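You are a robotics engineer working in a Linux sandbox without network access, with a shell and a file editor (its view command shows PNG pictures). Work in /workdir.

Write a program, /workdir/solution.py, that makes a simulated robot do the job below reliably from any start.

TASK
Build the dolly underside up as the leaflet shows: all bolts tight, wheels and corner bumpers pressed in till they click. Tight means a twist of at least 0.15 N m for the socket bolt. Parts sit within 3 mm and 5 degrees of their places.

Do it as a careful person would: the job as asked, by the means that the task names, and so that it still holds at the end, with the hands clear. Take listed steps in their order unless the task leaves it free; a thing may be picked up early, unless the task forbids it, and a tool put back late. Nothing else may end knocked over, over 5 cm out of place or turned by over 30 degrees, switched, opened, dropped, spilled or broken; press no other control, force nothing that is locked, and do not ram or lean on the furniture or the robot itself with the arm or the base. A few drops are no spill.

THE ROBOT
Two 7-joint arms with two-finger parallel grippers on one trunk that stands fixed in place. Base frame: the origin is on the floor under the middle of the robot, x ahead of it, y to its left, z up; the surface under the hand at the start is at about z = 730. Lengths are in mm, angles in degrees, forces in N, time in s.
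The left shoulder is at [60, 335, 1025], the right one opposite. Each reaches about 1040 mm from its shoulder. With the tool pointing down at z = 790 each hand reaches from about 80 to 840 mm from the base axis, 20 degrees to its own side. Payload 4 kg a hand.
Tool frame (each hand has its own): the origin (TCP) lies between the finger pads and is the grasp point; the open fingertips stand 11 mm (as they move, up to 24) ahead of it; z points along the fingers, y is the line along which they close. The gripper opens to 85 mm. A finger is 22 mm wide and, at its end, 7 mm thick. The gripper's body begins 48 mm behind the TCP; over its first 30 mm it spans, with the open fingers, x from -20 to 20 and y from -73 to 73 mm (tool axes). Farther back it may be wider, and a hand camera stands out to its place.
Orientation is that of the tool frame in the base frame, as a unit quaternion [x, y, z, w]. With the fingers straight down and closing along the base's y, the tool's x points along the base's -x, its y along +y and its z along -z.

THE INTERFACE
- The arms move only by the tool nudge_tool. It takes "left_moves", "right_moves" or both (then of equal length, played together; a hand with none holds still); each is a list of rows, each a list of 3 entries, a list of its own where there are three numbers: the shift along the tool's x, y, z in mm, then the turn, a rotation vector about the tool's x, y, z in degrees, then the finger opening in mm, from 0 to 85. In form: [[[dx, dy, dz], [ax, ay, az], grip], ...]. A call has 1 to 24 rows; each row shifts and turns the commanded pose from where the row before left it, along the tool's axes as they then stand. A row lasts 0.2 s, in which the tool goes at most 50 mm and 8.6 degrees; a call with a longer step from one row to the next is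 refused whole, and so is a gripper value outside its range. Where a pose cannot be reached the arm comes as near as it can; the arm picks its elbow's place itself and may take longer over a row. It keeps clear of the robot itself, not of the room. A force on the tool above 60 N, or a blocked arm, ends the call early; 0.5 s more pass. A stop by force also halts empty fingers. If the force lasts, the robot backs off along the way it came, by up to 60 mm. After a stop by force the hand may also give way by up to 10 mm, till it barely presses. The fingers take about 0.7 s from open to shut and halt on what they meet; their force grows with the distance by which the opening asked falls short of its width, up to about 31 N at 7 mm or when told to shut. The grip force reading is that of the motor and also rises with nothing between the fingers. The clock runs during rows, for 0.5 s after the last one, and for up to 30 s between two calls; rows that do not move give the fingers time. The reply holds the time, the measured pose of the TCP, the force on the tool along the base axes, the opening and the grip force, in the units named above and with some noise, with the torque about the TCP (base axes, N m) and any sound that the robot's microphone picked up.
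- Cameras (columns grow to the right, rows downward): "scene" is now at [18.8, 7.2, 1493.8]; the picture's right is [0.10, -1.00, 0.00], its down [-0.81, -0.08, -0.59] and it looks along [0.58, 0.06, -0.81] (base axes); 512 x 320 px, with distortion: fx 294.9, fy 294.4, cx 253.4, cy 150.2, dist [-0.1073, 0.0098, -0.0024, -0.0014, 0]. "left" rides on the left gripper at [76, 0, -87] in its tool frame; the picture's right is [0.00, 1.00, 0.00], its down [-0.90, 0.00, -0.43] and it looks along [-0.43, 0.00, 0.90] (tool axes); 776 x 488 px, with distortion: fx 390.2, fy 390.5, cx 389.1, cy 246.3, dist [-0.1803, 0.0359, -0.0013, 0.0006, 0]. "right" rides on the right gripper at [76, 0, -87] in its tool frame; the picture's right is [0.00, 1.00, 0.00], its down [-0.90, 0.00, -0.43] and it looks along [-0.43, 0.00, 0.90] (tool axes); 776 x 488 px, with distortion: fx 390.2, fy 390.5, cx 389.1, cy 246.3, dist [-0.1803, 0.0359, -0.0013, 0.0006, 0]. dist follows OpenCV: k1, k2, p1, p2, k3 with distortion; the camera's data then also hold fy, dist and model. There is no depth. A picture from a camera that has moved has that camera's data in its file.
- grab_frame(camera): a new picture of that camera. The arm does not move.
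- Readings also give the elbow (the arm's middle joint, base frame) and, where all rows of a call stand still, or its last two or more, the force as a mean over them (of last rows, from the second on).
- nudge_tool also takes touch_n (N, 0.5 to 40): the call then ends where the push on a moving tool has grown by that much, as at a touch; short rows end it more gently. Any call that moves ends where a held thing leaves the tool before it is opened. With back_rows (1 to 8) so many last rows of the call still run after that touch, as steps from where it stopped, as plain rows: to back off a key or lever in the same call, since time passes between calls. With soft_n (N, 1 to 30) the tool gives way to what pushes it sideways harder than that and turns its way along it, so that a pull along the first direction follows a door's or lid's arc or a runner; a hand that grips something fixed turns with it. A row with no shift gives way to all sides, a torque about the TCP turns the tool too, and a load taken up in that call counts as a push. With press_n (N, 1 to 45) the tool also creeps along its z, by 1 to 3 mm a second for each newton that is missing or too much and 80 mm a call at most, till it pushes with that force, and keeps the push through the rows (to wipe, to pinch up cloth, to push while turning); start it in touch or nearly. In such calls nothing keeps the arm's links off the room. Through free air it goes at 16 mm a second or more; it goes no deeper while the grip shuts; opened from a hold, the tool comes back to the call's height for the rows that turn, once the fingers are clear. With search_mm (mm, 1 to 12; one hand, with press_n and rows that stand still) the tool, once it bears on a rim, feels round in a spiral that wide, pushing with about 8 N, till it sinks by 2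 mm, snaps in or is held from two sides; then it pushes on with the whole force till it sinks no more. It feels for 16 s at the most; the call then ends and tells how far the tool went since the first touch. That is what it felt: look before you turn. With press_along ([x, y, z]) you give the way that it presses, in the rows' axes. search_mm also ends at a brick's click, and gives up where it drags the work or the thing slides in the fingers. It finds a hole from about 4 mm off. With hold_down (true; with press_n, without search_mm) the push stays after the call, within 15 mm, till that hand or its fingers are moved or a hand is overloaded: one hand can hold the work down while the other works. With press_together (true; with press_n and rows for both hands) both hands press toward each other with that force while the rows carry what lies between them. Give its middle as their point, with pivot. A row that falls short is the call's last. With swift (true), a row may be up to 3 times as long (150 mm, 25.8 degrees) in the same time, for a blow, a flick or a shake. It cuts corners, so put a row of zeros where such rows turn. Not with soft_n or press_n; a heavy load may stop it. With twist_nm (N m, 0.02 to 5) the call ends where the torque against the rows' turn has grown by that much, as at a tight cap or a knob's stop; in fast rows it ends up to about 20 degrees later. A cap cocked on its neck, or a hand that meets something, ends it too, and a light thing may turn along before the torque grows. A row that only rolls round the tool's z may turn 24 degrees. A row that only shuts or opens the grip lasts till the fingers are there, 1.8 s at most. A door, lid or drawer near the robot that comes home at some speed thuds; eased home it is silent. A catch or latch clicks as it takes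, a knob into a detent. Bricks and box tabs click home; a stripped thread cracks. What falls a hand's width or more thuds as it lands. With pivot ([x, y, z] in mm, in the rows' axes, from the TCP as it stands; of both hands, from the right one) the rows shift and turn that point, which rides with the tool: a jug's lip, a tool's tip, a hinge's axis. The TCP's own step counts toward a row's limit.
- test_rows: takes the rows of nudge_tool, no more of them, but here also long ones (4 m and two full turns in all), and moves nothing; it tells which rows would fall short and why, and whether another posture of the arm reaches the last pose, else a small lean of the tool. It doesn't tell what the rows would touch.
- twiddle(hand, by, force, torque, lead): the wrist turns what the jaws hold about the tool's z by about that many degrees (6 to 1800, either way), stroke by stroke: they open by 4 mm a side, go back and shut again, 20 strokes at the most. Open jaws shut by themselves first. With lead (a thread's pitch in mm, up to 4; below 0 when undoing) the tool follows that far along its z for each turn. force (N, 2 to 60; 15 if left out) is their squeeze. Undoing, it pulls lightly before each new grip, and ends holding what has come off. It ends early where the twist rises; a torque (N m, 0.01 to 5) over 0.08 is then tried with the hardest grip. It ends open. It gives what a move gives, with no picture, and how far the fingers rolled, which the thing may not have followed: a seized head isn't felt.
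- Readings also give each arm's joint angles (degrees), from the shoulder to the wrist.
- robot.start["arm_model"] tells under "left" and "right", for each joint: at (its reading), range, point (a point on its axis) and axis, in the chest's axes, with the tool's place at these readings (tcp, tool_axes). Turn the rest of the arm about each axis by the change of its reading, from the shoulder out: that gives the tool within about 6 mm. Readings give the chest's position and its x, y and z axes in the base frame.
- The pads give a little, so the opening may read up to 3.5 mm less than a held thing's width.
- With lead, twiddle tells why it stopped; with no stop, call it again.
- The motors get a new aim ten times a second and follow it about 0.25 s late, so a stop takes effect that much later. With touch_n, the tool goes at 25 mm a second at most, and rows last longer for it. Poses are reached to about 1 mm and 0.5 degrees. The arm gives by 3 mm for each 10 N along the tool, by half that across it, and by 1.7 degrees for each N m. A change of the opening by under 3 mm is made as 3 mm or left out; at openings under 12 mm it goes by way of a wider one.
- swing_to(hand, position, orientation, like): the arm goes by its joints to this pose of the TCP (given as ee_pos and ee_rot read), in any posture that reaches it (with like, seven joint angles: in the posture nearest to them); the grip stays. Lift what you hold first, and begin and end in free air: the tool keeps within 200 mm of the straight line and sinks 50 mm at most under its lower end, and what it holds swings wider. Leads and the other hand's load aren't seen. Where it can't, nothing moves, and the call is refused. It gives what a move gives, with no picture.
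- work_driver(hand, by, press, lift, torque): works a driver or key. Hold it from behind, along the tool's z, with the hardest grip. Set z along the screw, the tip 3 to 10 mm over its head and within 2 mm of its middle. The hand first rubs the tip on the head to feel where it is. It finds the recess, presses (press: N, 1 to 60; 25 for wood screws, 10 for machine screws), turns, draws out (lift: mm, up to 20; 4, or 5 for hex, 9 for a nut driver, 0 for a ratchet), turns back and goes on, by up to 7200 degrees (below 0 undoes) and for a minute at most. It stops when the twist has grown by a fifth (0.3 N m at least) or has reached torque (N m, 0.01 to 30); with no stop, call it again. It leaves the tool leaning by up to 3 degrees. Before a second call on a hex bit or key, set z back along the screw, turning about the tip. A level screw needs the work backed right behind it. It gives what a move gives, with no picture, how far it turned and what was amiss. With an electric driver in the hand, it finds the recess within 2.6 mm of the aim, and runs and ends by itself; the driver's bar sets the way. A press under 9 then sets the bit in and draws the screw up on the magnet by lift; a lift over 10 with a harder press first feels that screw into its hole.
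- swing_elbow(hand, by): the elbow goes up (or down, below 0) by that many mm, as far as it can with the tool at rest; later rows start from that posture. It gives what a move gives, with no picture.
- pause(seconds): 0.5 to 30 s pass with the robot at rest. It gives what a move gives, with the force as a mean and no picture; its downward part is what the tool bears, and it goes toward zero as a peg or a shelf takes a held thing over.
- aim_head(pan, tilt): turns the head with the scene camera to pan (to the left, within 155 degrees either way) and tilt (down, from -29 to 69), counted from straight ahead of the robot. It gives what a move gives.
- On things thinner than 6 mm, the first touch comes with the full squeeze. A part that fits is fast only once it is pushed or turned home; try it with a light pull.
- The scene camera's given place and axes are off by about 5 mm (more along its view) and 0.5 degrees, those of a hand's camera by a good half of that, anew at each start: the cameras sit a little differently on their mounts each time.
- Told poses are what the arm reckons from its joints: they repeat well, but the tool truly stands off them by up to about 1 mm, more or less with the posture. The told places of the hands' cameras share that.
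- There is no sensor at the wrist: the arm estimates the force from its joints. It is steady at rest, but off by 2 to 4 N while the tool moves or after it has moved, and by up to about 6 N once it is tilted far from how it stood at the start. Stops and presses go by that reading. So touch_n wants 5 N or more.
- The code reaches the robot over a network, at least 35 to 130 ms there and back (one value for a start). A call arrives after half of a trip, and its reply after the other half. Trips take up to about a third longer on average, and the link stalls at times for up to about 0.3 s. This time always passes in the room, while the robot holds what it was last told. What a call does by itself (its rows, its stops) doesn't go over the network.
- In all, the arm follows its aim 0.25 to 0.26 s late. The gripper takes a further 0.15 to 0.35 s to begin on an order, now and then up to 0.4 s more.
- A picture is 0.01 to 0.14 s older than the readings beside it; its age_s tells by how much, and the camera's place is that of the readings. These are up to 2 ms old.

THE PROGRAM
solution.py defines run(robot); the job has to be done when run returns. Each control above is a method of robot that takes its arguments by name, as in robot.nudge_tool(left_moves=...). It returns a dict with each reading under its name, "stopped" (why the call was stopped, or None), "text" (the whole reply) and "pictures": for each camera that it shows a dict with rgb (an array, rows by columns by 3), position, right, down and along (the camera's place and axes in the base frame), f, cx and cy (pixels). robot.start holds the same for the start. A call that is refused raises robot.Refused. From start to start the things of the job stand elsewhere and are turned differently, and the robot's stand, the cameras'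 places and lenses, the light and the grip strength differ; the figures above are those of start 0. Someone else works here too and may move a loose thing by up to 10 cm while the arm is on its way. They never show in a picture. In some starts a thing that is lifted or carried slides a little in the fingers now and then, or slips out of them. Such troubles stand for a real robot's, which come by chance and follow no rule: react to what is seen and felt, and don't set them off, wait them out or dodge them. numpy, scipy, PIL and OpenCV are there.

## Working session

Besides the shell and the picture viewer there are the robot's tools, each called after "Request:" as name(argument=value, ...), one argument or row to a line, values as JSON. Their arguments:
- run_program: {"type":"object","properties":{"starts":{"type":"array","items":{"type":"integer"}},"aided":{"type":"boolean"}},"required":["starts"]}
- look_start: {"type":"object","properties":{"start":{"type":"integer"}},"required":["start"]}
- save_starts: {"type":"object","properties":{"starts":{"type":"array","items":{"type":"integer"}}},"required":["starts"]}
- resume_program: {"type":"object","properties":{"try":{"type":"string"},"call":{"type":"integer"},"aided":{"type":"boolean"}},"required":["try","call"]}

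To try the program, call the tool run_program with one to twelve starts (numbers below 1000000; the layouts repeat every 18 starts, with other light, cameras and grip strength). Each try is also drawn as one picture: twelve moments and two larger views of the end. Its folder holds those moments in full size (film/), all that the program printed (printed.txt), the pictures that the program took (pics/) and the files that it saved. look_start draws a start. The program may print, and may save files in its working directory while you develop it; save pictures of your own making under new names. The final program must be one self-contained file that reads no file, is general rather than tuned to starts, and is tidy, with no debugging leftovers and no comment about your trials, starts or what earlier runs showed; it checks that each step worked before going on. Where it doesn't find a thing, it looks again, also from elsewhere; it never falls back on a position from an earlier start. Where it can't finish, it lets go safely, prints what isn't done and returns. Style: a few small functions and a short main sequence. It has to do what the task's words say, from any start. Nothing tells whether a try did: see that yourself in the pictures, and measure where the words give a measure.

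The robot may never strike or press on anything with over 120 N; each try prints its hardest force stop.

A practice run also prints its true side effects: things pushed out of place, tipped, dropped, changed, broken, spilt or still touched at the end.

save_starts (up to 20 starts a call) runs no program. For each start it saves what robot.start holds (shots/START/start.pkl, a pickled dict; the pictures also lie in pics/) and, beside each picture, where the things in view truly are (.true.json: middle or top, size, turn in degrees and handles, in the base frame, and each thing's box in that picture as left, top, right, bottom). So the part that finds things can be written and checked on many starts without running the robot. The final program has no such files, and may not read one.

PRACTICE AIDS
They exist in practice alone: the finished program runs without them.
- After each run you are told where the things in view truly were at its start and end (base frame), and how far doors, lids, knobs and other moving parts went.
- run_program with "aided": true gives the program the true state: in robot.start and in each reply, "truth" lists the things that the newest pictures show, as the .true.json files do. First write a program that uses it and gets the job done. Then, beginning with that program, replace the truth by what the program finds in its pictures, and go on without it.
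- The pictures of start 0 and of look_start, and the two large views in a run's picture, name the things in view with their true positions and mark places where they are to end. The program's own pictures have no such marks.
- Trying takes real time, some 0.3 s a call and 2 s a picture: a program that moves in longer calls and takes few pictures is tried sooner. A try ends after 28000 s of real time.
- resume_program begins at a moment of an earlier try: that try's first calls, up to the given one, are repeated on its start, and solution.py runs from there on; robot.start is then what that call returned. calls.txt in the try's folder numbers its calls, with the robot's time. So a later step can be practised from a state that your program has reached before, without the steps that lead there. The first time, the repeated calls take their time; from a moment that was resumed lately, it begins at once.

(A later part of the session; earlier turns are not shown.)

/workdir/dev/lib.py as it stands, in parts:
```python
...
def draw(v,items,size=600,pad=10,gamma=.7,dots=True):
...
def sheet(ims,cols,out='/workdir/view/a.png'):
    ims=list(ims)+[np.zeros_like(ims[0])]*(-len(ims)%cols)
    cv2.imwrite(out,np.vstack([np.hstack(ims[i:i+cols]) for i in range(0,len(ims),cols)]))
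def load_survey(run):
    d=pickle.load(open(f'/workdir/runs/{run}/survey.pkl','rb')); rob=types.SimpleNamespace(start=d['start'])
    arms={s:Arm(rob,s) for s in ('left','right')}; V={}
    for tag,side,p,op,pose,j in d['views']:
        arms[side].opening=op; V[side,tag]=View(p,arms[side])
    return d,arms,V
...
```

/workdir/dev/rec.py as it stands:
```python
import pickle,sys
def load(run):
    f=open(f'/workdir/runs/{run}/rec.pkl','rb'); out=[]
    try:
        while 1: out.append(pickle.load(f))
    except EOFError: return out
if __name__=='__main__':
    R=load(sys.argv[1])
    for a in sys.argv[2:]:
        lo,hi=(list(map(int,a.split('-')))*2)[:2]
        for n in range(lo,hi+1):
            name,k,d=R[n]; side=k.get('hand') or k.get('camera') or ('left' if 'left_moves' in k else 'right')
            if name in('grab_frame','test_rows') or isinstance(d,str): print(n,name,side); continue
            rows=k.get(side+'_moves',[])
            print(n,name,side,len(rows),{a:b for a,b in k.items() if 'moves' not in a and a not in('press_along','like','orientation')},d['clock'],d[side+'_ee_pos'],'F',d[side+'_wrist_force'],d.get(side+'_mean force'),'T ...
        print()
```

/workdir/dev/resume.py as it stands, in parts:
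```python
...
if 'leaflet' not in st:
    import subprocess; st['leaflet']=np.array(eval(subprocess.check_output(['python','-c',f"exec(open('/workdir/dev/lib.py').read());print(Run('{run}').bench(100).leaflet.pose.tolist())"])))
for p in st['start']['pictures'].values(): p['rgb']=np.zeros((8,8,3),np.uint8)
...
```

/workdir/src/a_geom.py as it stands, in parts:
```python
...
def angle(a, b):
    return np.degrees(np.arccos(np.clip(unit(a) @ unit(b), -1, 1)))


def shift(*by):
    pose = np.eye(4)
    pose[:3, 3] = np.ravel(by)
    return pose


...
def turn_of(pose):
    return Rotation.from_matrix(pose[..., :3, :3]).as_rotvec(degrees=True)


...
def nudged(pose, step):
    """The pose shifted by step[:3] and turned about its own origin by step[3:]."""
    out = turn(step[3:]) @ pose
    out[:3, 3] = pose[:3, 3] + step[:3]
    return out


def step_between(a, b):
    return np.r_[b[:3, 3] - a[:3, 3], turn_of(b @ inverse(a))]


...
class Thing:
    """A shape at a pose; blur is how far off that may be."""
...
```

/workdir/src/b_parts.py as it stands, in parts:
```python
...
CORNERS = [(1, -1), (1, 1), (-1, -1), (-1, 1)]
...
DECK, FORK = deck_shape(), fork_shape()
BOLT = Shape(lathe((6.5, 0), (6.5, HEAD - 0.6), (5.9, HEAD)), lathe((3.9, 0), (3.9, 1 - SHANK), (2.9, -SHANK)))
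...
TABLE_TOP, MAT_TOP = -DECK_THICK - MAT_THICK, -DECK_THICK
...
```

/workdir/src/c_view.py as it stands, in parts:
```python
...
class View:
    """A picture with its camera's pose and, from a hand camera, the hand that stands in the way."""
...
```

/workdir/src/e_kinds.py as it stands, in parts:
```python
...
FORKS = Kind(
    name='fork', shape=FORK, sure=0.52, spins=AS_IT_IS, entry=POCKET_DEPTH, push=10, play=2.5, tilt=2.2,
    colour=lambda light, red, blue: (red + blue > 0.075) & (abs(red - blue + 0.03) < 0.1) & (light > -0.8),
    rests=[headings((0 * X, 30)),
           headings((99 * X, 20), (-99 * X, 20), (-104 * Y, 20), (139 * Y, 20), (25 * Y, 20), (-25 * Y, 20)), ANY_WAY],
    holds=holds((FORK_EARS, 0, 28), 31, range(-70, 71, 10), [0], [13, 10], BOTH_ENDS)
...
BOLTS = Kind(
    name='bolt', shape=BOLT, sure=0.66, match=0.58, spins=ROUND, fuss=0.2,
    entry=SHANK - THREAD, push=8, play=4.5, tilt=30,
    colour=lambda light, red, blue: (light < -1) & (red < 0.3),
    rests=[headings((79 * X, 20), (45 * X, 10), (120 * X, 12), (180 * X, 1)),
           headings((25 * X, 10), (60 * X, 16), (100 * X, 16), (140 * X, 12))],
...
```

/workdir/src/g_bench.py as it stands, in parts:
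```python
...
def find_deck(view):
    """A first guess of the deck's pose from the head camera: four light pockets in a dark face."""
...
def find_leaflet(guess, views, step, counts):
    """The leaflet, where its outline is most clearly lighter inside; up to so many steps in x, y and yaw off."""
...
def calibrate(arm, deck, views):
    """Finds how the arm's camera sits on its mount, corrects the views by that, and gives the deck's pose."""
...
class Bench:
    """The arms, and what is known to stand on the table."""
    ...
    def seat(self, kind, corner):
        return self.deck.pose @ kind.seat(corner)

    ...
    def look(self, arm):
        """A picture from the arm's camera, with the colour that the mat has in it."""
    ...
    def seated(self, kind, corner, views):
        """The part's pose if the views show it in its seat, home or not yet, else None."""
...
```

Request:
run_program(
  starts=[86,87,88,89,90,91,92,93,94,95,96,97],
)

```text
start 86: the program ran to its end; ended at 2672 s after 1239 calls; force stops 0; side effects: none; picture: runs/031_start86/film.png
truly, at the start (base frame, mm): castor fork middle [447.0, 270.0, 764.0], turned 2.0 degrees; castor fork middle [367.0, 101.0, 764.0], turned -123.0 degrees; castor fork middle [548.0, 316.0, 764.0], turned -96.0 degrees; castor fork middle [652.0, 334.0, 764.0], turned 81.0 degrees; socket bolt middle [388.0, -254.0, 747.0], turned 76.0 degrees; castor wheel middle [391.0, 475.0, 759.0], turned 170.0 degrees; corner bumper middle [467.0, -406.0, 748.0], turned -95.0 degrees; socket bolt middle [367.0, -346.0, 747.0], turned 32.0 degrees; castor wheel middle [366.0, 206.0, 759.0], turned 77.0 degrees; corner bumper middle [326.0, -77.0, 750.0], turned -13.0 degrees; socket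 bolt middle [418.0, -275.0, 747.0], turned -49.0 degrees; castor wheel middle [466.0, 376.0, 759.0], turned -41.0 degrees; corner bumper middle [519.0, -399.0, 750.0], turned 86.0 degrees; socket bolt middle [330.0, -306.0, 747.0], turned 45.0 degrees; castor wheel middle [480.0, 489.0, 759.0], turned -127.0 degrees; corner bumper middle [342.0, -147.0, 750.0], turned -37.0 degrees
truly, at the end (base frame, mm): castor fork middle [350.0, 229.0, 764.0], turned 90.0 degrees; castor fork middle [592.0, 303.0, 764.0], turned 89.0 degrees; castor fork middle [646.0, -302.0, 823.0], turned 83.0 degrees; castor fork middle [666.0, -132.0, 830.0], turned -96.0 degrees; socket bolt middle [473.0, 268.0, 747.0], turned 102.0 degrees; castor wheel middle [412.0, 479.0, 759.0], turned 167.0 degrees; corner bumper middle [464.0, -418.0, 738.0], turned -87.0 degrees; socket bolt middle [642.0, -274.0, 804.0], turned 42.0 degrees; castor wheel middle [369.0, 332.0, 759.0], turned -45.0 degrees; corner bumper middle [340.0, -74.0, 750.0], turned -16.0 degrees; socket bolt middle [428.0, -278.0, 747.0], turned -50.0 degrees; castor wheel middle [493.0, 372.0, 759.0], turned -42.0 degrees; corner bumper middle [515.0, -419.0, 738.0], turned 86.0 degrees; castor wheel middle [484.0, 621.0, 755.0], turned 179.0 degrees; corner bumper middle [355.0, -146.0, 750.0], turned -38.0 degrees
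bolt at corner (-1, -1): the deck is not where it was
bolt at corner (-1, -1): the fork does not go in
fork at corner (-1, -1): the deck is not where it was
fork at corner (-1, -1): the deck is not where it was
fork at corner (-1, -1): the deck is not where it was
fork at corner (-1, -1): the deck is not where it was
fork at corner (-1, -1): the deck is not where it was
fork at corner (-1, -1): the deck is not where it was
fork at corner (-1, -1): the deck is not where it was
fork at corner (-1, -1): the deck is not where it was
Not done: fork at corner (-1, -1), fork at corner (-1, 1), bolt at corner (-1, -1), bolt at corner (-1, 1), wheel at corner (1, -1), wheel at corner (1, 1), wheel at corner (-1, -1), wheel at corner (-1, 1), bumper at corner (1, -1), bumper at corner (1, 1), bumper at corner (-1, -1), bumper at corner (-1, 1)

start 87: the program ran to its end; ended at 1838 s after 706 calls; force stops 0; side effects: none; picture: runs/031_start87/film.png
truly, at the start (base frame, mm): castor fork middle [347.0, 354.0, 764.0], turned 176.0 degrees; castor fork middle [451.0, 407.0, 764.0], turned 41.0 degrees; castor fork middle [548.0, 366.0, 764.0], turned -96.0 degrees; castor fork middle [649.0, 391.0, 764.0], turned -97.0 degrees; socket bolt middle [378.0, -336.0, 747.0], turned 47.0 degrees; castor wheel middle [357.0, 461.0, 759.0], turned 45.0 degrees; corner bumper middle [478.0, -205.0, 750.0], turned 37.0 degrees; socket bolt middle [388.0, 63.0, 747.0], turned -16.0 degrees; castor wheel middle [613.0, 560.0, 749.0], turned 43.0 degrees; corner bumper middle [377.0, 9.0, 750.0], turned -72.0 degrees; socket bolt middle [357.0, -38.0, 747.0], turned -166.0 degrees; castor wheel middle [371.0, 563.0, 753.0], turned 160.0 degrees; corner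 bumper middle [366.0, -177.0, 750.0], turned -156.0 degrees; socket bolt middle [483.0, -85.0, 747.0], turned 1.0 degrees; castor wheel middle [466.0, 318.0, 759.0], turned -172.0 degrees; corner bumper middle [349.0, -116.0, 750.0], turned -125.0 degrees
truly, at the end (base frame, mm): castor fork middle [478.0, 186.0, 777.0], turned -90.0 degrees; castor fork middle [478.0, 13.0, 777.0], turned 90.0 degrees; castor fork middle [594.0, 186.0, 777.0], turned -90.0 degrees; castor fork middle [594.0, 14.0, 777.0], turned 90.0 degrees; castor wheel middle [478.0, 205.0, 789.0], turned 90.0 degrees; corner bumper middle [634.0, -43.0, 768.0], turned 165.0 degrees; castor wheel middle [594.0, -5.0, 789.0], turned 90.0 degrees; corner bumper middle [438.0, -43.0, 768.0], turned 46.0 degrees; castor wheel middle [594.0, 205.0, 789.0], turned -90.0 degrees; corner bumper middle [634.0, 243.0, 768.0], turned 45.0 degrees; socket bolt middle [478.0, 159.0, 756.0], turned -49.0 degrees; castor wheel middle [478.0, -6.0, 789.0], turned 90.0 degrees; corner bumper middle [438.0, 243.0, 768.0], turned -15.0 degrees
The dolly is built.

start 88: the program ran to its end; ended at 1670 s after 660 calls; force stops 0; side effects: none; picture: runs/031_start88/film.png
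truly, at the start (base frame, mm): castor fork middle [328.0, 342.0, 764.0], turned 38.0 degrees; castor fork middle [275.0, 171.0, 764.0], turned -87.0 degrees; castor fork middle [683.0, 426.0, 752.0], turned -19.0 degrees; castor fork middle [553.0, 401.0, 764.0], turned 97.0 degrees; socket bolt middle [318.0, -259.0, 747.0], turned 68.0 degrees; castor wheel middle [279.0, 517.0, 759.0], turned 81.0 degrees; corner bumper middle [353.0, -165.0, 750.0], turned -172.0 degrees; socket bolt middle [296.0, 39.0, 747.0], turned 134.0 degrees; castor wheel middle [456.0, 560.0, 749.0], turned -168.0 degrees; corner bumper middle [313.0, -316.0, 750.0], turned -156.0 degrees; socket bolt middle [276.0, 1.0, 747.0], turned 4.0 degrees; castor wheel middle [565.0, 486.0, 759.0], turned -142.0 degrees; corner bumper middle [540.0, -291.0, 750.0], turned -32.0 degrees; socket bolt middle [417.0, -315.0, 747.0], turned -4.0 degrees; castor wheel middle [320.0, 439.0, 759.0], turned -138.0 degrees; corner bumper middle [378.0, -234.0, 750.0], turned -75.0 degrees
truly, at the end (base frame, mm): castor fork middle [428.0, 186.0, 777.0], turned -90.0 degrees; castor fork middle [428.0, 14.0, 777.0], turned 90.0 degrees; castor fork middle [544.0, 185.0, 777.0], turned -90.0 degrees; castor fork middle [543.0, 14.0, 777.0], turned 90.0 degrees; socket bolt middle [428.0, 159.0, 756.0], turned -80.0 degrees; castor wheel middle [428.0, -5.0, 789.0], turned 88.0 degrees; corner bumper middle [584.0, 243.0, 768.0], turned -169.0 degrees; castor wheel middle [543.0, -5.0, 789.0], turned -90.0 degrees; corner bumper middle [388.0, 243.0, 768.0], turned -65.0 degrees; castor wheel middle [544.0, 204.0, 789.0], turned -90.0 degrees; corner bumper middle [583.0, -43.0, 768.0], turned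 103.0 degrees; castor wheel middle [428.0, 205.0, 789.0], turned -91.0 degrees; corner bumper middle [387.0, -43.0, 768.0], turned 1.0 degrees; hex key middle [580.0, -135.0, 805.0], turned -90.0 degrees
The dolly is built.

start 89: the program ran to its end; ended at 1891 s after 790 calls; force stops 0; side effects: none; picture: runs/031_start89/film.png
truly, at the start (base frame, mm): castor fork middle [339.0, 464.0, 761.0], turned 68.0 degrees; castor fork middle [473.0, 266.0, 764.0], turned -82.0 degrees; castor fork middle [548.0, 266.0, 764.0], turned -96.0 degrees; castor fork middle [695.0, 251.0, 761.0], turned -10.0 degrees; socket bolt middle [306.0, -90.0, 742.0], turned 174.0 degrees; castor wheel middle [332.0, 158.0, 759.0], turned -13.0 degrees; corner bumper middle [422.0, -458.0, 746.0], turned 62.0 degrees; socket bolt middle [491.0, -182.0, 747.0], turned 1.0 degrees; castor wheel middle [332.0, 367.0, 759.0], turned 178.0 degrees; corner bumper middle [550.0, -460.0, 746.0], turned 8.0 degrees; socket bolt middle [363.0, -230.0, 747.0], turned 36.0 degrees; castor wheel middle [546.0, 430.0, 759.0], turned 83.0 degrees; corner bumper middle [344.0, -331.0, 750.0], turned -71.0 degrees; socket bolt middle [370.0, -389.0, 747.0], turned -94.0 degrees; castor wheel middle [655.0, 362.0, 759.0], turned -49.0 degrees; corner bumper middle [348.0, -162.0, 750.0], turned 18.0 degrees
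truly, at the end (base frame, mm): castor fork middle [479.0, 86.0, 777.0], turned -90.0 degrees; castor fork middle [595.0, 86.0, 777.0], turned -90.0 degrees; castor fork middle [594.0, -86.0, 777.0], turned 90.0 degrees; castor fork middle [478.0, -86.0, 777.0], turned 90.0 degrees; castor wheel middle [595.0, 105.0, 789.0], turned -91.0 degrees; corner bumper middle [438.0, -143.0, 768.0], turned 39.0 degrees; castor wheel middle [478.0, -105.0, 789.0], turned -91.0 degrees; corner bumper middle [634.0, -143.0, 768.0], turned 29.0 degrees; castor wheel middle [594.0, -105.0, 789.0], turned -89.0 degrees; corner bumper middle [438.0, 143.0, 768.0], turned 1.0 degrees; socket bolt middle [594.0, 59.0, 756.0], turned -113.0 degrees; castor wheel middle [479.0, 105.0, 789.0], turned -90.0 degrees; corner bumper middle [634.0, 143.0, 768.0], turned 21.0 degrees; hex key middle [631.0, -235.0, 805.0], turned -90.0 degrees
wheel at corner (-1, -1): the wheel is not where it was
The dolly is built.

start 90: the program ran to its end; ended at 1889 s after 740 calls; force stops 0; side effects: none; picture: runs/031_start90/film.png
truly, at the start (base frame, mm): castor fork middle [415.0, 92.0, 764.0], turned 24.0 degrees; castor fork middle [373.0, 207.0, 764.0], turned -92.0 degrees; castor fork middle [680.0, 336.0, 764.0], turned -165.0 degrees; castor fork middle [773.0, 322.0, 752.0], turned 87.0 degrees; socket bolt middle [510.0, -406.0, 741.0], turned -141.0 degrees; castor wheel middle [692.0, 465.0, 759.0], turned 12.0 degrees; corner bumper middle [385.0, -217.0, 750.0], turned 158.0 degrees; socket bolt middle [503.0, -329.0, 747.0], turned 99.0 degrees; castor wheel middle [518.0, 484.0, 759.0], turned 113.0 degrees; corner bumper middle [382.0, -31.0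, 750.0], turned -9.0 degrees; socket bolt middle [399.0, -311.0, 747.0], turned 3.0 degrees; castor wheel middle [449.0, 289.0, 759.0], turned 3.0 degrees; corner bumper middle [608.0, -296.0, 750.0], turned 159.0 degrees; socket bolt middle [443.0, -220.0, 747.0], turned 39.0 degrees; castor wheel middle [374.0, 294.0, 759.0], turned -54.0 degrees; corner bumper middle [394.0, -130.0, 750.0], turned 83.0 degrees
truly, at the end (base frame, mm): castor fork middle [645.0, -37.0, 777.0], turned 90.0 degrees; castor fork middle [528.0, -36.0, 777.0], turned 90.0 degrees; castor fork middle [644.0, 136.0, 777.0], turned -91.0 degrees; castor fork middle [529.0, 135.0, 777.0], turned -90.0 degrees; socket bolt middle [528.0, 109.0, 756.0], turned -51.0 degrees; castor wheel middle [645.0, -56.0, 789.0], turned 91.0 degrees; corner bumper middle [684.0, 193.0, 768.0], turned -30.0 degrees; socket bolt middle [528.0, -9.0, 756.0], turned 102.0 degrees; castor wheel middle [528.0, -55.0, 789.0], turned 90.0 degrees; corner bumper middle [684.0, -93.0, 768.0], turned 98.0 degrees; socket bolt middle [644.0, -9.0, 756.0], turned 72.0 degrees; castor wheel middle [529.0, 154.0, 789.0], turned 90.0 degrees; corner bumper middle [488.0, -93.0, 768.0], turned 60.0 degrees; castor wheel middle [644.0, 155.0, 789.0], turned 90.0 degrees; corner bumper middle [488.0, 193.0, 768.0], turned 43.0 degrees
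The dolly is built.

start 91: the program ran to its end; ended at 1998 s after 867 calls; force stops 0; side effects: none; picture: runs/031_start91/film.png
truly, at the start (base frame, mm): castor fork middle [500.0, 390.0, 764.0], turned -35.0 degrees; castor fork middle [483.0, 499.0, 764.0], turned -95.0 degrees; castor fork middle [857.0, 374.0, 752.0], turned -92.0 degrees; castor fork middle [716.0, 320.0, 764.0], turned -130.0 degrees; socket bolt middle [546.0, -202.0, 747.0], turned -22.0 degrees; castor wheel middle [469.0, 291.0, 759.0], turned -72.0 degrees; corner bumper middle [486.0, -67.0, 750.0], turned 117.0 degrees; socket bolt middle [493.0, 114.0, 747.0], turned 118.0 degrees; castor wheel middle [638.0, 523.0, 759.0], turned 49.0 degrees; corner bumper middle [647.0, -261.0, 750.0], turned 24.0 degrees; socket bolt middle [476.0, -225.0, 747.0], turned 69.0 degrees; castor wheel middle [530.0, 217.0, 759.0], turned 77.0 degrees; corner bumper middle [682.0, -328.0, 750.0], turned 178.0 degrees; socket bolt middle [511.0, 143.0, 747.0], turned -39.0 degrees; castor wheel middle [840.0, 524.0, 749.0], turned -156.0 degrees; corner bumper middle [486.0, -1.0, 750.0], turned 62.0 degrees
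truly, at the end (base frame, mm): castor fork middle [629.0, 14.0, 777.0], turned 90.0 degrees; castor fork middle [744.0, 187.0, 777.0], turned -90.0 degrees; castor fork middle [629.0, 186.0, 777.0], turned -90.0 degrees; castor fork middle [744.0, 14.0, 777.0], turned 90.0 degrees; castor wheel middle [744.0, -5.0, 789.0], turned 89.0 degrees; corner bumper middle [784.0, 243.0, 768.0], turned 83.0 degrees; castor wheel middle [744.0, 206.0, 789.0], turned 90.0 degrees; corner bumper middle [784.0, -43.0, 768.0], turned -106.0 degrees; socket bolt middle [628.0, 159.0, 756.0], turned 41.0 degrees; castor wheel middle [629.0, 205.0, 789.0], turned -90.0 degrees; corner bumper middle [588.0, -43.0, 768.0], turned 97.0 degrees; castor wheel middle [629.0, -5.0, 789.0], turned 90.0 degrees; corner bumper middle [588.0, 243.0, 768.0], turned 119.0 degrees
fork at corner (-1, 1): the fingers closed on nothing
bolt at corner (-1, 1): the bolt is not in its hole
The dolly is built.

start 92: the program ran to its end; ended at 2124 s after 975 calls; force stops 0; side effects: none; picture: runs/031_start92/film.png
truly, at the start (base frame, mm): castor fork middle [523.0, 422.0, 764.0], turned -118.0 degrees; castor fork middle [825.0, 530.0, 764.0], turned 111.0 degrees; castor fork middle [698.0, 366.0, 764.0], turned -96.0 degrees; castor fork middle [790.0, 335.0, 764.0], turned 31.0 degrees; socket bolt middle [545.0, 27.0, 747.0], turned 3.0 degrees; castor wheel middle [482.0, 198.0, 759.0], turned -37.0 degrees; corner bumper middle [508.0, -237.0, 750.0], turned -20.0 degrees; socket bolt middle [634.0, -140.0, 747.0], turned 100.0 degrees; castor wheel middle [722.0, 561.0, 749.0], turned 98.0 degrees; corner bumper middle [485.0, -70.0, 750.0], turned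 148.0 degrees; socket bolt middle [532.0, -144.0, 747.0], turned 164.0 degrees; castor wheel middle [588.0, 328.0, 759.0], turned 72.0 degrees; corner bumper middle [607.0, -196.0, 750.0], turned -144.0 degrees; socket bolt middle [541.0, 157.0, 747.0], turned 75.0 degrees; castor wheel middle [548.0, 519.0, 759.0], turned -14.0 degrees; corner bumper middle [494.0, -295.0, 750.0], turned 10.0 degrees
truly, at the end (base frame, mm): castor fork middle [745.0, 185.0, 777.0], turned -90.0 degrees; castor fork middle [629.0, 185.0, 777.0], turned -90.0 degrees; castor fork middle [744.0, 13.0, 777.0], turned 90.0 degrees; castor fork middle [629.0, 14.0, 777.0], turned 90.0 degrees; castor wheel middle [745.0, 204.0, 789.0], turned 89.0 degrees; corner bumper middle [588.0, -43.0, 768.0], turned -135.0 degrees; socket bolt middle [628.0, 159.0, 756.0], turned -154.0 degrees; castor wheel middle [629.0, -5.0, 789.0], turned -91.0 degrees; corner bumper middle [784.0, -43.0, 768.0], turned 105.0 degrees; socket bolt middle [628.0, 41.0, 756.0], turned 14.0 degrees; castor wheel middle [744.0, -6.0, 789.0], turned 91.0 degrees; corner bumper middle [784.0, 243.0, 768.0], turned -105.0 degrees; castor wheel middle [629.0, 204.0, 789.0], turned -90.0 degrees; corner bumper middle [588.0, 243.0, 768.0], turned 45.0 degrees
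bumper at corner (-1, -1): the bumper is not where it was
bumper at corner (-1, -1): stopped in row 8 (right hand): the held thing left the tool; the commanded pose is now the measured one
bumper at corner (-1, -1): stopped in row 16 (right hand): the held thing left the tool; the commanded pose is now the measured one
The dolly is built.

start 93: the program ran to its end; ended at 6101 s after 1549 calls; force stops 0; side effects: none; picture: runs/031_start93/film.png
truly, at the start (base frame, mm): castor fork middle [364.0, -29.0, 764.0], turned 143.0 degrees; castor fork middle [393.0, 255.0, 764.0], turned -32.0 degrees; castor fork middle [632.0, 223.0, 764.0], turned 14.0 degrees; castor fork middle [642.0, 300.0, 764.0], turned 165.0 degrees; socket bolt middle [358.0, -108.0, 747.0], turned 43.0 degrees; castor wheel middle [340.0, 460.0, 749.0], turned -16.0 degrees; corner bumper middle [381.0, -455.0, 748.0], turned 119.0 degrees; socket bolt middle [374.0, -386.0, 747.0], turned 98.0 degrees; castor wheel middle [442.0, 462.0, 754.0], turned 107.0 degrees; corner bumper middle [366.0, -322.0, 750.0], turned 101.0 degrees; socket bolt middle [348.0, 61.0, 747.0], turned 175.0 degrees; castor wheel middle [548.0, 460.0, 749.0], turned 93.0 degrees; corner bumper middle [589.0, -434.0, 750.0], turned -51.0 degrees; socket bolt middle [345.0, -274.0, 747.0], turned 175.0 degrees; castor wheel middle [690.0, 416.0, 749.0], turned -2.0 degrees; corner bumper middle [518.0, -403.0, 750.0], turned -132.0 degrees
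truly, at the end (base frame, mm): castor fork middle [477.0, 85.0, 777.0], turned -90.0 degrees; castor fork middle [593.0, -87.0, 777.0], turned 90.0 degrees; castor fork middle [593.0, 85.0, 777.0], turned -90.0 degrees; castor fork middle [477.0, -88.0, 777.0], turned 90.0 degrees; socket bolt middle [593.0, -60.0, 756.0], turned 78.0 degrees; castor wheel middle [340.0, 466.0, 747.0], turned -15.0 degrees; corner bumper middle [381.0, -462.0, 745.0], turned 107.0 degrees; socket bolt middle [374.0, -387.0, 747.0], turned 98.0 degrees; castor wheel middle [442.0, 466.0, 747.0], turned 105.0 degrees; corner bumper middle [366.0, -322.0, 750.0], turned 101.0 degrees; castor wheel middle [549.0, 465.0, 747.0], turned 95.0 degrees; corner bumper middle [589.0, -434.0, 750.0], turned -51.0 degrees; socket bolt middle [345.0, -274.0, 747.0], turned 175.0 degrees; castor wheel middle [696.0, 416.0, 747.0], turned -4.0 degrees; corner bumper middle [518.0, -403.0, 750.0], turned -132.0 degrees; hex key middle [630.0, -236.0, 805.0], turned -90.0 degrees
bolt at corner (1, 1): the bolt does not get tight
bolt at corner (1, 1): the bolt does not get tight
bolt at corner (1, 1): the bolt does not get tight
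bolt at corner (1, 1): the bolt does not get tight
bolt at corner (1, 1): the bolt does not get tight
bolt at corner (1, 1): the bolt does not get tight
bolt at corner (1, 1): the bolt does not get tight
bolt at corner (1, 1): the bolt does not get tight
Not done: bolt at corner (1, 1), bolt at corner (-1, -1), bolt at corner (-1, 1), wheel at corner (1, -1), wheel at corner (1, 1), wheel at corner (-1, -1), wheel at corner (-1, 1), bumper at corner (1, -1), bumper at corner (1, 1), bumper at corner (-1, -1), bumper at corner (-1, 1)

start 94: the program ran to its end; ended at 1872 s after 763 calls; force stops 0; side effects: none; picture: runs/031_start94/film.png
truly, at the start (base frame, mm): castor fork middle [343.0, 407.0, 764.0], turned 88.0 degrees; castor fork middle [466.0, 370.0, 764.0], turned -61.0 degrees; castor fork middle [548.0, 416.0, 764.0], turned -96.0 degrees; castor fork middle [662.0, 467.0, 764.0], turned 9.0 degrees; socket bolt middle [352.0, -163.0, 747.0], turned -12.0 degrees; castor wheel middle [329.0, 295.0, 759.0], turned 82.0 degrees; corner bumper middle [501.0, -235.0, 750.0], turned -43.0 degrees; socket bolt middle [583.0, -215.0, 747.0], turned 107.0 degrees; castor wheel middle [522.0, 610.0, 749.0], turned 88.0 degrees; corner bumper middle [512.0, -137.0, 750.0], turned -173.0 degrees; socket bolt middle [399.0, 8.0, 747.0], turned 86.0 degrees; castor wheel middle [324.0, 539.0, 759.0], turned -25.0 degrees; corner bumper middle [366.0, -230.0, 750.0], turned 103.0 degrees; socket bolt middle [404.0, 202.0, 747.0], turned 107.0 degrees; castor wheel middle [648.0, 546.0, 759.0], turned -136.0 degrees; corner bumper middle [438.0, -305.0, 748.0], turned -160.0 degrees
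truly, at the end (base frame, mm): castor fork middle [478.0, 236.0, 777.0], turned -90.0 degrees; castor fork middle [477.0, 64.0, 777.0], turned 90.0 degrees; castor fork middle [594.0, 63.0, 777.0], turned 90.0 degrees; castor fork middle [594.0, 236.0, 777.0], turned -91.0 degrees; socket bolt middle [593.0, 91.0, 756.0], turned 77.0 degrees; castor wheel middle [594.0, 255.0, 789.0], turned -91.0 degrees; corner bumper middle [437.0, 7.0, 768.0], turned -164.0 degrees; socket bolt middle [594.0, 209.0, 756.0], turned 177.0 degrees; castor wheel middle [594.0, 44.0, 789.0], turned 91.0 degrees; corner bumper middle [634.0, 293.0, 768.0], turned -165.0 degrees; socket bolt middle [477.0, 91.0, 756.0], turned 23.0 degrees; castor wheel middle [477.0, 45.0, 789.0], turned -90.0 degrees; corner bumper middle [633.0, 7.0, 768.0], turned 27.0 degrees; castor wheel middle [478.0, 255.0, 789.0], turned -90.0 degrees; corner bumper middle [438.0, 293.0, 768.0], turned -55.0 degrees
The dolly is built.

start 95: the program ran to its end; ended at 1810 s after 752 calls; force stops 0; side effects: none; picture: runs/031_start95/film.png
truly, at the start (base frame, mm): castor fork middle [441.0, 219.0, 764.0], turned 72.0 degrees; castor fork middle [368.0, 52.0, 764.0], turned 6.0 degrees; castor fork middle [736.0, 266.0, 752.0], turned -18.0 degrees; castor fork middle [631.0, 266.0, 764.0], turned -86.0 degrees; socket bolt middle [550.0, -427.0, 747.0], turned 65.0 degrees; castor wheel middle [524.0, 267.0, 759.0], turned -114.0 degrees; corner bumper middle [388.0, -259.0, 750.0], turned -13.0 degrees; socket bolt middle [464.0, -356.0, 747.0], turned 50.0 degrees; castor wheel middle [357.0, 200.0, 759.0], turned -78.0 degrees; corner bumper middle [347.0, -103.0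, 750.0], turned -175.0 degrees; socket bolt middle [619.0, -361.0, 747.0], turned -5.0 degrees; castor wheel middle [465.0, 386.0, 759.0], turned 116.0 degrees; corner bumper middle [591.0, -432.0, 750.0], turned -4.0 degrees; socket bolt middle [355.0, -388.0, 747.0], turned -8.0 degrees; castor wheel middle [659.0, 444.0, 759.0], turned 40.0 degrees; corner bumper middle [504.0, -419.0, 750.0], turned -107.0 degrees
truly, at the end (base frame, mm): castor fork middle [478.0, -86.0, 777.0], turned 90.0 degrees; castor fork middle [594.0, -86.0, 777.0], turned 90.0 degrees; castor fork middle [478.0, 86.0, 777.0], turned -90.0 degrees; castor fork middle [595.0, 85.0, 777.0], turned -90.0 degrees; castor wheel middle [478.0, -105.0, 789.0], turned 89.0 degrees; corner bumper middle [438.0, -143.0, 768.0], turned -10.0 degrees; socket bolt middle [594.0, 59.0, 756.0], turned -156.0 degrees; castor wheel middle [595.0, 104.0, 789.0], turned 90.0 degrees; corner bumper middle [634.0, 143.0, 768.0], turned 157.0 degrees; socket bolt middle [594.0, -59.0, 756.0], turned 132.0 degrees; castor wheel middle [478.0, 105.0, 789.0], turned 89.0 degrees; corner bumper middle [634.0, -143.0, 768.0], turned -20.0 degrees; socket bolt middle [478.0, 59.0, 756.0], turned -80.0 degrees; castor wheel middle [594.0, -105.0, 789.0], turned 90.0 degrees; corner bumper middle [438.0, 143.0, 768.0], turned -124.0 degrees; hex key middle [631.0, -235.0, 805.0], turned -90.0 degrees
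wheel at corner (-1, 1): the wheel is not in its seat
The dolly is built.

start 96: the program ran to its end; ended at 1758 s after 755 calls; force stops 0; side effects: none; picture: runs/031_start96/film.png
truly, at the start (base frame, mm): castor fork middle [465.0, 247.0, 764.0], turned 43.0 degrees; castor fork middle [573.0, 266.0, 764.0], turned -82.0 degrees; castor fork middle [661.0, 241.0, 764.0], turned 98.0 degrees; castor fork middle [771.0, 291.0, 764.0], turned -72.0 degrees; socket bolt middle [467.0, -302.0, 747.0], turned -5.0 degrees; castor wheel middle [470.0, 417.0, 759.0], turned -141.0 degrees; corner bumper middle [469.0, -430.0, 750.0], turned 180.0 degrees; socket bolt middle [431.0, -216.0, 747.0], turned 9.0 degrees; castor wheel middle [700.0, 448.0, 759.0], turned -164.0 degrees; corner bumper middle [509.0, -294.0, 750.0], turned 77.0 degrees; socket bolt middle [406.0, -82.0, 742.0], turned 178.0 degrees; castor wheel middle [590.0, 373.0, 759.0], turned -1.0 degrees; corner bumper middle [622.0, -356.0, 750.0], turned 88.0 degrees; socket bolt middle [430.0, -159.0, 747.0], turned 49.0 degrees; castor wheel middle [606.0, 460.0, 749.0], turned -171.0 degrees; corner bumper middle [459.0, -70.0, 750.0], turned -81.0 degrees
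truly, at the end (base frame, mm): castor fork middle [694.0, -86.0, 777.0], turned 90.0 degrees; castor fork middle [578.0, -86.0, 777.0], turned 90.0 degrees; castor fork middle [695.0, 86.0, 777.0], turned -90.0 degrees; castor fork middle [579.0, 86.0, 777.0], turned -90.0 degrees; castor wheel middle [578.0, -105.0, 789.0], turned -90.0 degrees; corner bumper middle [539.0, 143.0, 768.0], turned -15.0 degrees; castor wheel middle [694.0, -105.0, 789.0], turned -90.0 degrees; corner bumper middle [538.0, -143.0, 768.0], turned -90.0 degrees; socket bolt middle [694.0, -59.0, 756.0], turned 131.0 degrees; castor wheel middle [579.0, 105.0, 789.0], turned 90.0 degrees; corner bumper middle [734.0, -143.0, 768.0], turned 52.0 degrees; socket bolt middle [694.0, 59.0, 756.0], turned -155.0 degrees; castor wheel middle [695.0, 105.0, 789.0], turned -90.0 degrees; corner bumper middle [735.0, 143.0, 768.0], turned -6.0 degrees
fork at corner (1, -1): the fork is not where it was
The dolly is built.

start 97: the program ran to its end; ended at 2475 s after 1222 calls; force stops 0; side effects: none; picture: runs/031_start97/film.png
truly, at the start (base frame, mm): castor fork middle [351.0, 100.0, 764.0], turned -45.0 degrees; castor fork middle [465.0, 296.0, 764.0], turned 7.0 degrees; castor fork middle [548.0, 366.0, 764.0], turned -96.0 degrees; castor fork middle [636.0, 319.0, 764.0], turned -69.0 degrees; socket bolt middle [387.0, -329.0, 747.0], turned 172.0 degrees; castor wheel middle [410.0, 516.0, 759.0], turned -104.0 degrees; corner bumper middle [357.0, -29.0, 750.0], turned 21.0 degrees; socket bolt middle [424.0, -75.0, 747.0], turned 80.0 degrees; castor wheel middle [460.0, 445.0, 759.0], turned 2.0 degrees; corner bumper middle [438.0, -295.0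, 750.0], turned 136.0 degrees; socket bolt middle [503.0, -328.0, 747.0], turned 40.0 degrees; castor wheel middle [690.0, 494.0, 749.0], turned 143.0 degrees; corner bumper middle [333.0, -237.0, 750.0], turned 146.0 degrees; socket bolt middle [582.0, -311.0, 747.0], turned 96.0 degrees; castor wheel middle [344.0, 316.0, 759.0], turned 82.0 degrees; corner bumper middle [324.0, -102.0, 750.0], turned -178.0 degrees
truly, at the end (base frame, mm): castor fork middle [594.0, 13.0, 777.0], turned 90.0 degrees; castor fork middle [478.0, 186.0, 777.0], turned -90.0 degrees; castor fork middle [478.0, 14.0, 777.0], turned 90.0 degrees; castor fork middle [594.0, 185.0, 777.0], turned -90.0 degrees; socket bolt middle [594.0, 41.0, 756.0], turned 113.0 degrees; castor wheel middle [478.0, -5.0, 789.0], turned 90.0 degrees; corner bumper middle [634.0, -43.0, 768.0], turned 2.0 degrees; castor wheel middle [478.0, 205.0, 789.0], turned 90.0 degrees; corner bumper middle [438.0, 243.0, 768.0], turned -166.0 degrees; socket bolt middle [478.0, 159.0, 756.0], turned 130.0 degrees; castor wheel middle [594.0, 204.0, 789.0], turned -90.0 degrees; corner bumper middle [438.0, -43.0, 768.0], turned 27.0 degrees; socket bolt middle [594.0, 159.0, 756.0], turned -152.0 degrees; castor wheel middle [594.0, -6.0, 789.0], turned 90.0 degrees; corner bumper middle [634.0, 243.0, 768.0], turned 45.0 degrees
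fork at corner (-1, -1): the fork is not where it was
bolt at corner (1, -1): the bolt is not in its hole
bolt at corner (1, 1): stopped in row 9 (right hand): the held thing left the tool; the commanded pose is now the measured one
bolt at corner (-1, 1): no bolt can be got at
bolt at corner (-1, 1): the bolt is not in its hole
The dolly is built.
```

```bash
cd /workdir; ls runs/031_start86 runs/031_start86/film; ls runs/031_start86/pics | wc -l; ls runs/031_start86/pics | head -8; head -12 runs/031_start86/calls.txt | cut -c1-300; cat runs/031_start86/pics/$(ls runs/031_start86/pics | grep json | sed -n 12p)
```

```text
runs/031_start86:
calls.txt
film
film.png
pics
printed.txt
solution.py

runs/031_start86/film:
00_0s.png
01_45s.png
02_126s.png
03_183s.png
04_256s.png
05_469s.png
06_869s.png
07_1243s.png
08_1563s.png
09_1851s.png
10_2302s.png
11_2672s.png
592
000_left.json
000_left.png
000_right.json
000_right.png
000_scene.json
000_scene.png
004_scene.json
004_scene.png
1 4.5 s swing_to
2 20.1 s swing_to
3 20.3 s grab_frame
4 20.9 s test_rows
5 22.9 s nudge_tool
6 23.0 s grab_frame
7 23.2 s test_rows
8 25.0 s nudge_tool
9 25.1 s grab_frame
10 25.3 s test_rows
11 27.5 s nudge_tool
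12 27.6 s grab_frame
{"position": [543.0, 61.0, 1032.0], "right": [-0.3444, -0.9388, 0.0038], "down": [-0.9388, 0.3444, 0.0089], "along": [-0.0097, -0.0005, -0.9999], "f": 390.2, "cx": 389.1, "cy": 246.3, "fy": 390.5, "dist": [-0.1803, 0.0359, -0.0013, 0.0006, 0], "model": "radial", "age_s": 0.096}
```

View /workdir/runs/031_start86/film.png

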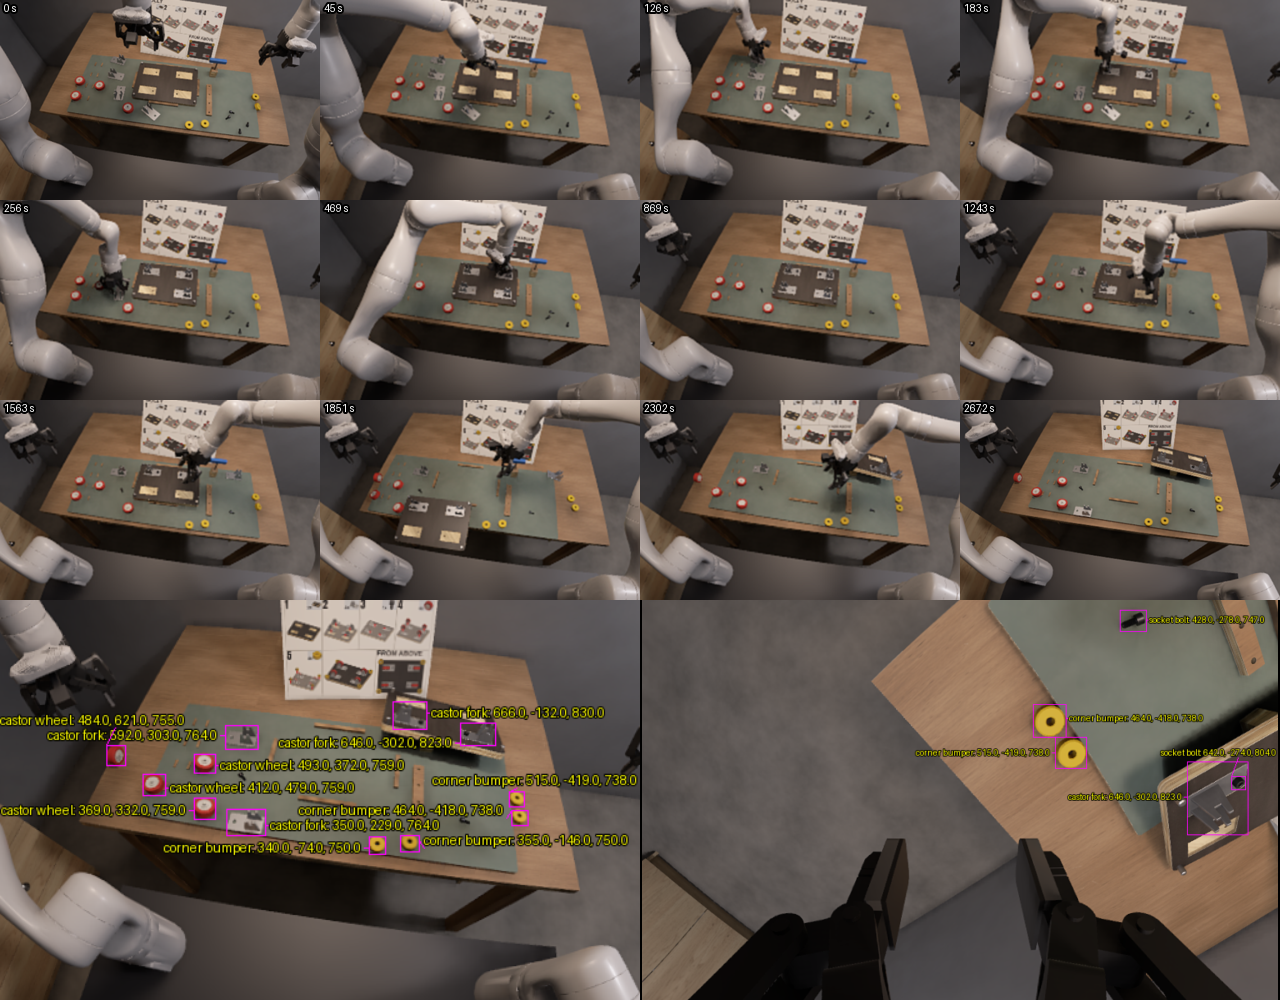

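View /workdir/runs/031_start93/film.png

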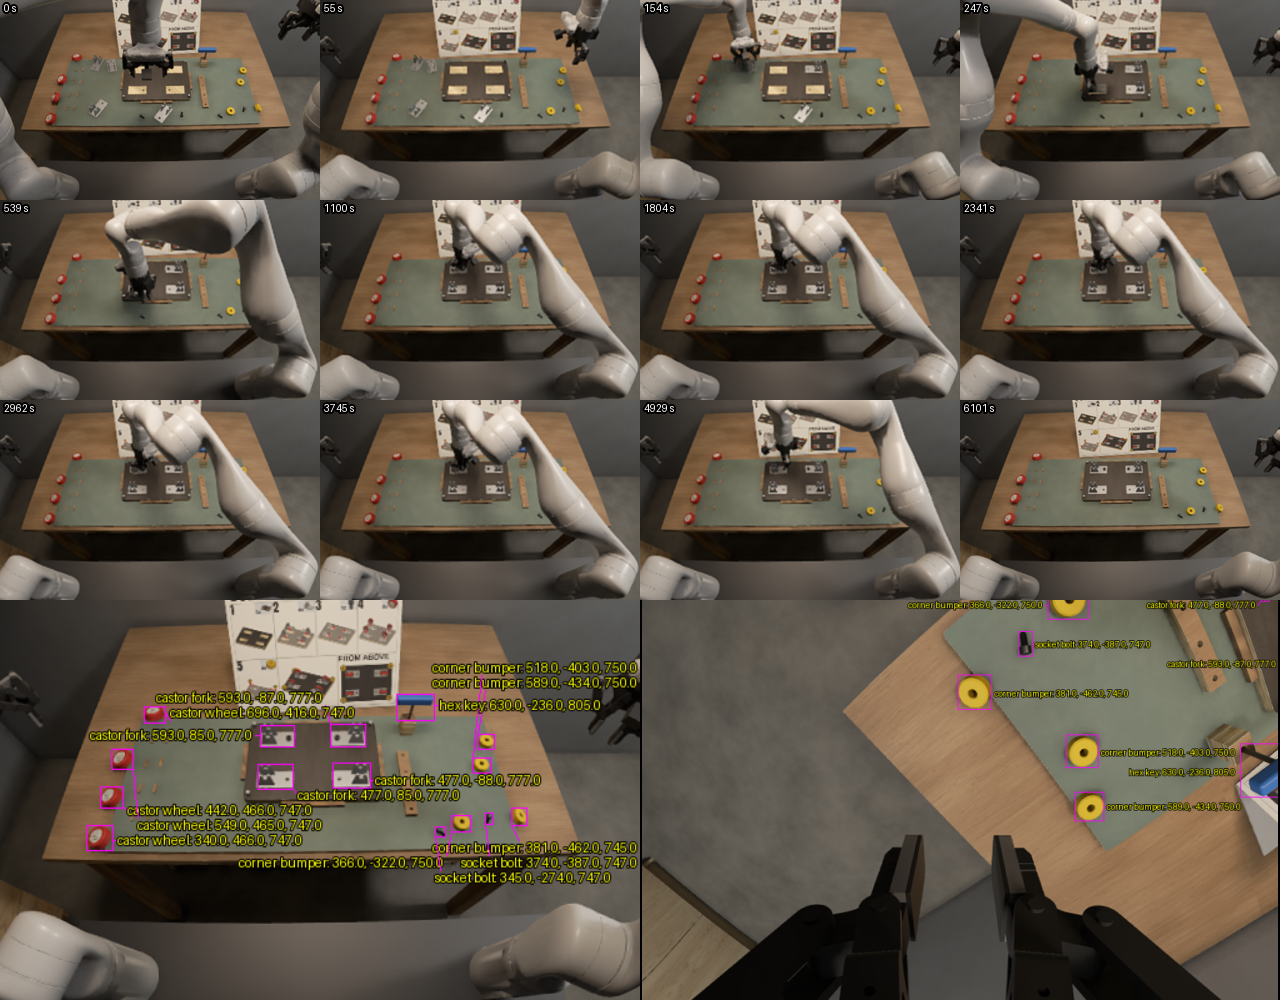

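```bash
cd /workdir && python - <<'EOF'
for run,lo,hi in (('031_start93',150,480),('031_start86',300,620)):
    L=[l.split() for l in open(f'runs/{run}/calls.txt')]
    out=[];prev=0
    for l in L:
        n,t,name=int(l[0]),float(l[1]),l[3]
        if lo<=n<=hi: out.append({'nudge_tool':'n','test_rows':'t','grab_frame':f'G{n}'}.get(name,f'\n{name}{n}[{t-prev:.0f}s]@{t:.0f}'))
        prev=t
    print(run,' '.join(out))
EOF
ls runs/031_start93/pics | sed -n 7,16p; grep -c grab runs/031_start93/calls.txt; ls runs/031_start93/pics/*.png | wc -l
```

```text
031_start93 n t n G153 n n n n n n t n G162 t n G165 t n G168 t n G171 t n n n n n t n G180 n n n n n t n G188 t n G191 t n n n 
twiddle196[61s]@376 n t n G200 t n G203 t n n n 
twiddle208[60s]@446 n t n G212 t n G215 t n n n 
twiddle220[52s]@509 n t n n n n t n n t n G232 t n G235 t n n n n n t n G244 n n n n n t n G252 t n G255 t n n n n n 
twiddle262[67s]@643 n t n n G267 t n G270 t n n n 
twiddle275[63s]@719 n t n n G280 t n G283 t n n n 
twiddle288[63s]@795 n t n n G293 t n G296 t n n n 
twiddle301[62s]@871 n t n n G306 t n G309 t n n n 
twiddle314[62s]@948 n t n n G319 t n G322 t n n n 
twiddle327[63s]@1024 n t n n G332 t n G335 t n n n 
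twiddle340[63s]@1100 n t n n G345 t n G348 t n n n 
twiddle353[62s]@1176 n n n t n n t n G362 t n G365 t n G368 t n G371 t n G374 t n G377 t n G380 t n t n G385 t n G388 t n G391 t n G394 t n G397 t n G400 t n G403 t n G406 t n G409 t n G412 t n G415 t n G418 t n G421 t n G424 t n G427 t n n n 
twiddle432[64s]@1334 n t n n G437 t n G440 t n n n 
twiddle445[64s]@1413 n t n n G450 t n G453 t n n n 
twiddle458[63s]@1491 n t n n G463 t n G466 t n n n 
twiddle471[63s]@1569 n t n n G476 t n G479 t
031_start86 n n G302 t n G305 t n n n n n t n G314 t n G317 n n n n n n t n G326 n t n n n n t n 
swing_to335[8s]@869 t n G338 t n G341 t n G344 t n G347 t n G350 t n G353 t n G356 t n t n G361 t n G364 t n G367 t n G370 t n G373 t n G376 t n G379 t n G382 t n G385 t n G388 t n G391 t n G394 t n G397 t n t n G402 t n G405 t n n n n n t n G414 n n n n n n n n n t n G426 n n n n n n n n n n t n n n n t n t n G446 t n G449 t n G452 t n G455 t n G458 t n G461 t n G464 t n t n G469 t n G472 t n G475 t n G478 t n G481 t n G484 t n G487 t n G490 t n G493 t n G496 t n G499 t n n n n n t n n G509 n t n n n n t n n t n G521 t n G524 t n G527 t n G530 t n G533 t n G536 t n G539 t n t n G544 t n G547 t n G550 t n G553 t n G556 t n G559 t n G562 t n G565 t n G568 t n t n G573 t n G576 t n n n n n t n G585 n n n n n n n n n t n G597 n t n n n n t n t n G608 t n G611 t n G614 t n G617 t n G620
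005_scene.json
005_scene.png
008_left.json
008_left.png
011_left.json
011_left.png
015_left.json
015_left.png
018_left.json
018_left.png
317
320
```

```bash
cd /workdir && cat > dev/plain.py <<'EOF'
exec(open('/workdir/dev/lib.py').read())
class Plain:
    """Offline access to a try of the clean build: pictures only."""
    def __init__(s,run,like):
        s.dir=f'/workdir/runs/{run}'; s.start=load_rec(like)[0]
        s.grabs=[int(l.split()[0]) for l in open(s.dir+'/calls.txt') if 'grab' in l]
        s.files=sorted((f for f in glob.glob(s.dir+'/pics/*.png') if '/000_' not in f),key=lambda f:int(os.path.basename(f).split('_')[0]))
        s.B=B=Bench(types.SimpleNamespace(start=s.start)); hv=View(s.pic(s.grabs[0])[1]); B.deck=Thing(DECK,find_deck(hv))
        B.leaflet=find_leaflet(B.deck.pose@shift(215,0,TABLE_TOP),[hv],10,(7,16,6)); decks=[]; s.first=[]; g=s.grabs[1:]
        for a in B.arms:
            ns=[]
            while s.pic(g[0])[0]==a.side and len(ns)<8: ns.append(g.pop(0))
            V=[s.view(n) for n in ns]; B.deck.pose=calibrate(a,B.deck.pose,V); decks.append(B.deck.pose); s.first+=V
        B.deck.pose=nudged(decks[0],step_between(*decks)/2); s.decks=decks
        for a in ((4,(5,5,2)),(2,(2,2,2))): B.leaflet=find_leaflet(B.leaflet.pose,s.first,*a)
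    def pic(s,n):
        f=s.files[s.grabs.index(n)]; return f[:-4].split('_')[-1],dict(json.load(open(f[:-4]+'.json')),rgb=cv2.imread(f)[:,:,::-1].copy())
    def view(s,n,opening=85):
        side,p=s.pic(n); a=s.B.arms[side=='right']; a.opening=opening
        a.robot=types.SimpleNamespace(grab_frame=lambda camera:{'pictures':{camera:p}}); v=s.B.look(a); v.key=n,side; return v
    def shots(s,lo,hi): return [n for n in s.grabs if lo<=n<=hi]
EOF
cat > /tmp/q1.py <<'EOF'
exec(open('/workdir/dev/plain.py').read())
r=Plain('031_start93','029_start57'); B=r.B; print([d[:3,3] for d in r.decks],turn_of(B.deck.pose))
for c in CORNERS: B.fitted[FORKS,c]=Thing(FORK,B.seat(FORKS,c))
S=B.seat(BOLTS,(1,1)); ims=[]; sh=r.shots(250,350)
for a,b in zip(sh[::2],sh[1::2]):
    V=[r.view(a,20),r.view(b,20)]; p=B.seated(BOLTS,(1,1),V)
    print(a,b,V[1].key,V[1].tool[:3,3],'lean',angle(V[1].tool[:3,2],-Z).round(1),None if p is None else step_between(S,p))
    for v in V:
        im=draw(v,[(BOLT,S if p is None else p)],400,25,dots=False)[::-1,::-1].copy(); cv2.putText(im,str(v.key),(5,18),0,.6,(0,255,255),2); ims.append(im)
sheet(ims[:12],4)
EOF
python /tmp/q1.py
```

```text
[array([535.14,  -0.31, 760.03]), array([534.46,  -0.5 , 759.95])] [-0.06  0.02  0.16]
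252 255 (255, 'right') [586.04  49.45 811.09] lean 0.4 [  2.05   4.72   2.01 -20.1  -17.88 -89.16]
267 270 (270, 'right') [587.06  48.97 812.29] lean 0.2 [ 0.39  1.21 -6.34 -0.77  0.27  0.46]
280 283 (283, 'right') [586.79  49.32 811.83] lean 0.3 [ 0.95  1.62 -6.13 -0.92 -0.06  0.4 ]
293 296 (296, 'right') [586.79  48.77 812.31] lean 0.3 [ 0.48  1.17 -6.32 -0.56  0.1   0.68]
306 309 (309, 'right') [587.4   49.46 812.04] lean 0.2 [-0.47  0.12 -6.31 -0.15 -0.13  0.64]
319 322 (322, 'right') [586.48  49.14 812.95] lean 0.3 [ 0.37 -0.5  -6.99  0.07  0.17  0.36]
332 335 (335, 'right') [586.96  49.09 812.94] lean 0.1 [ 0.96 -0.06 -5.76 -0.89  0.26  0.41]
345 348 (348, 'right') [586.54  49.44 811.63] lean 0.2 [ 0.94 -0.43 -6.55 -0.26  0.11  0.18]
```

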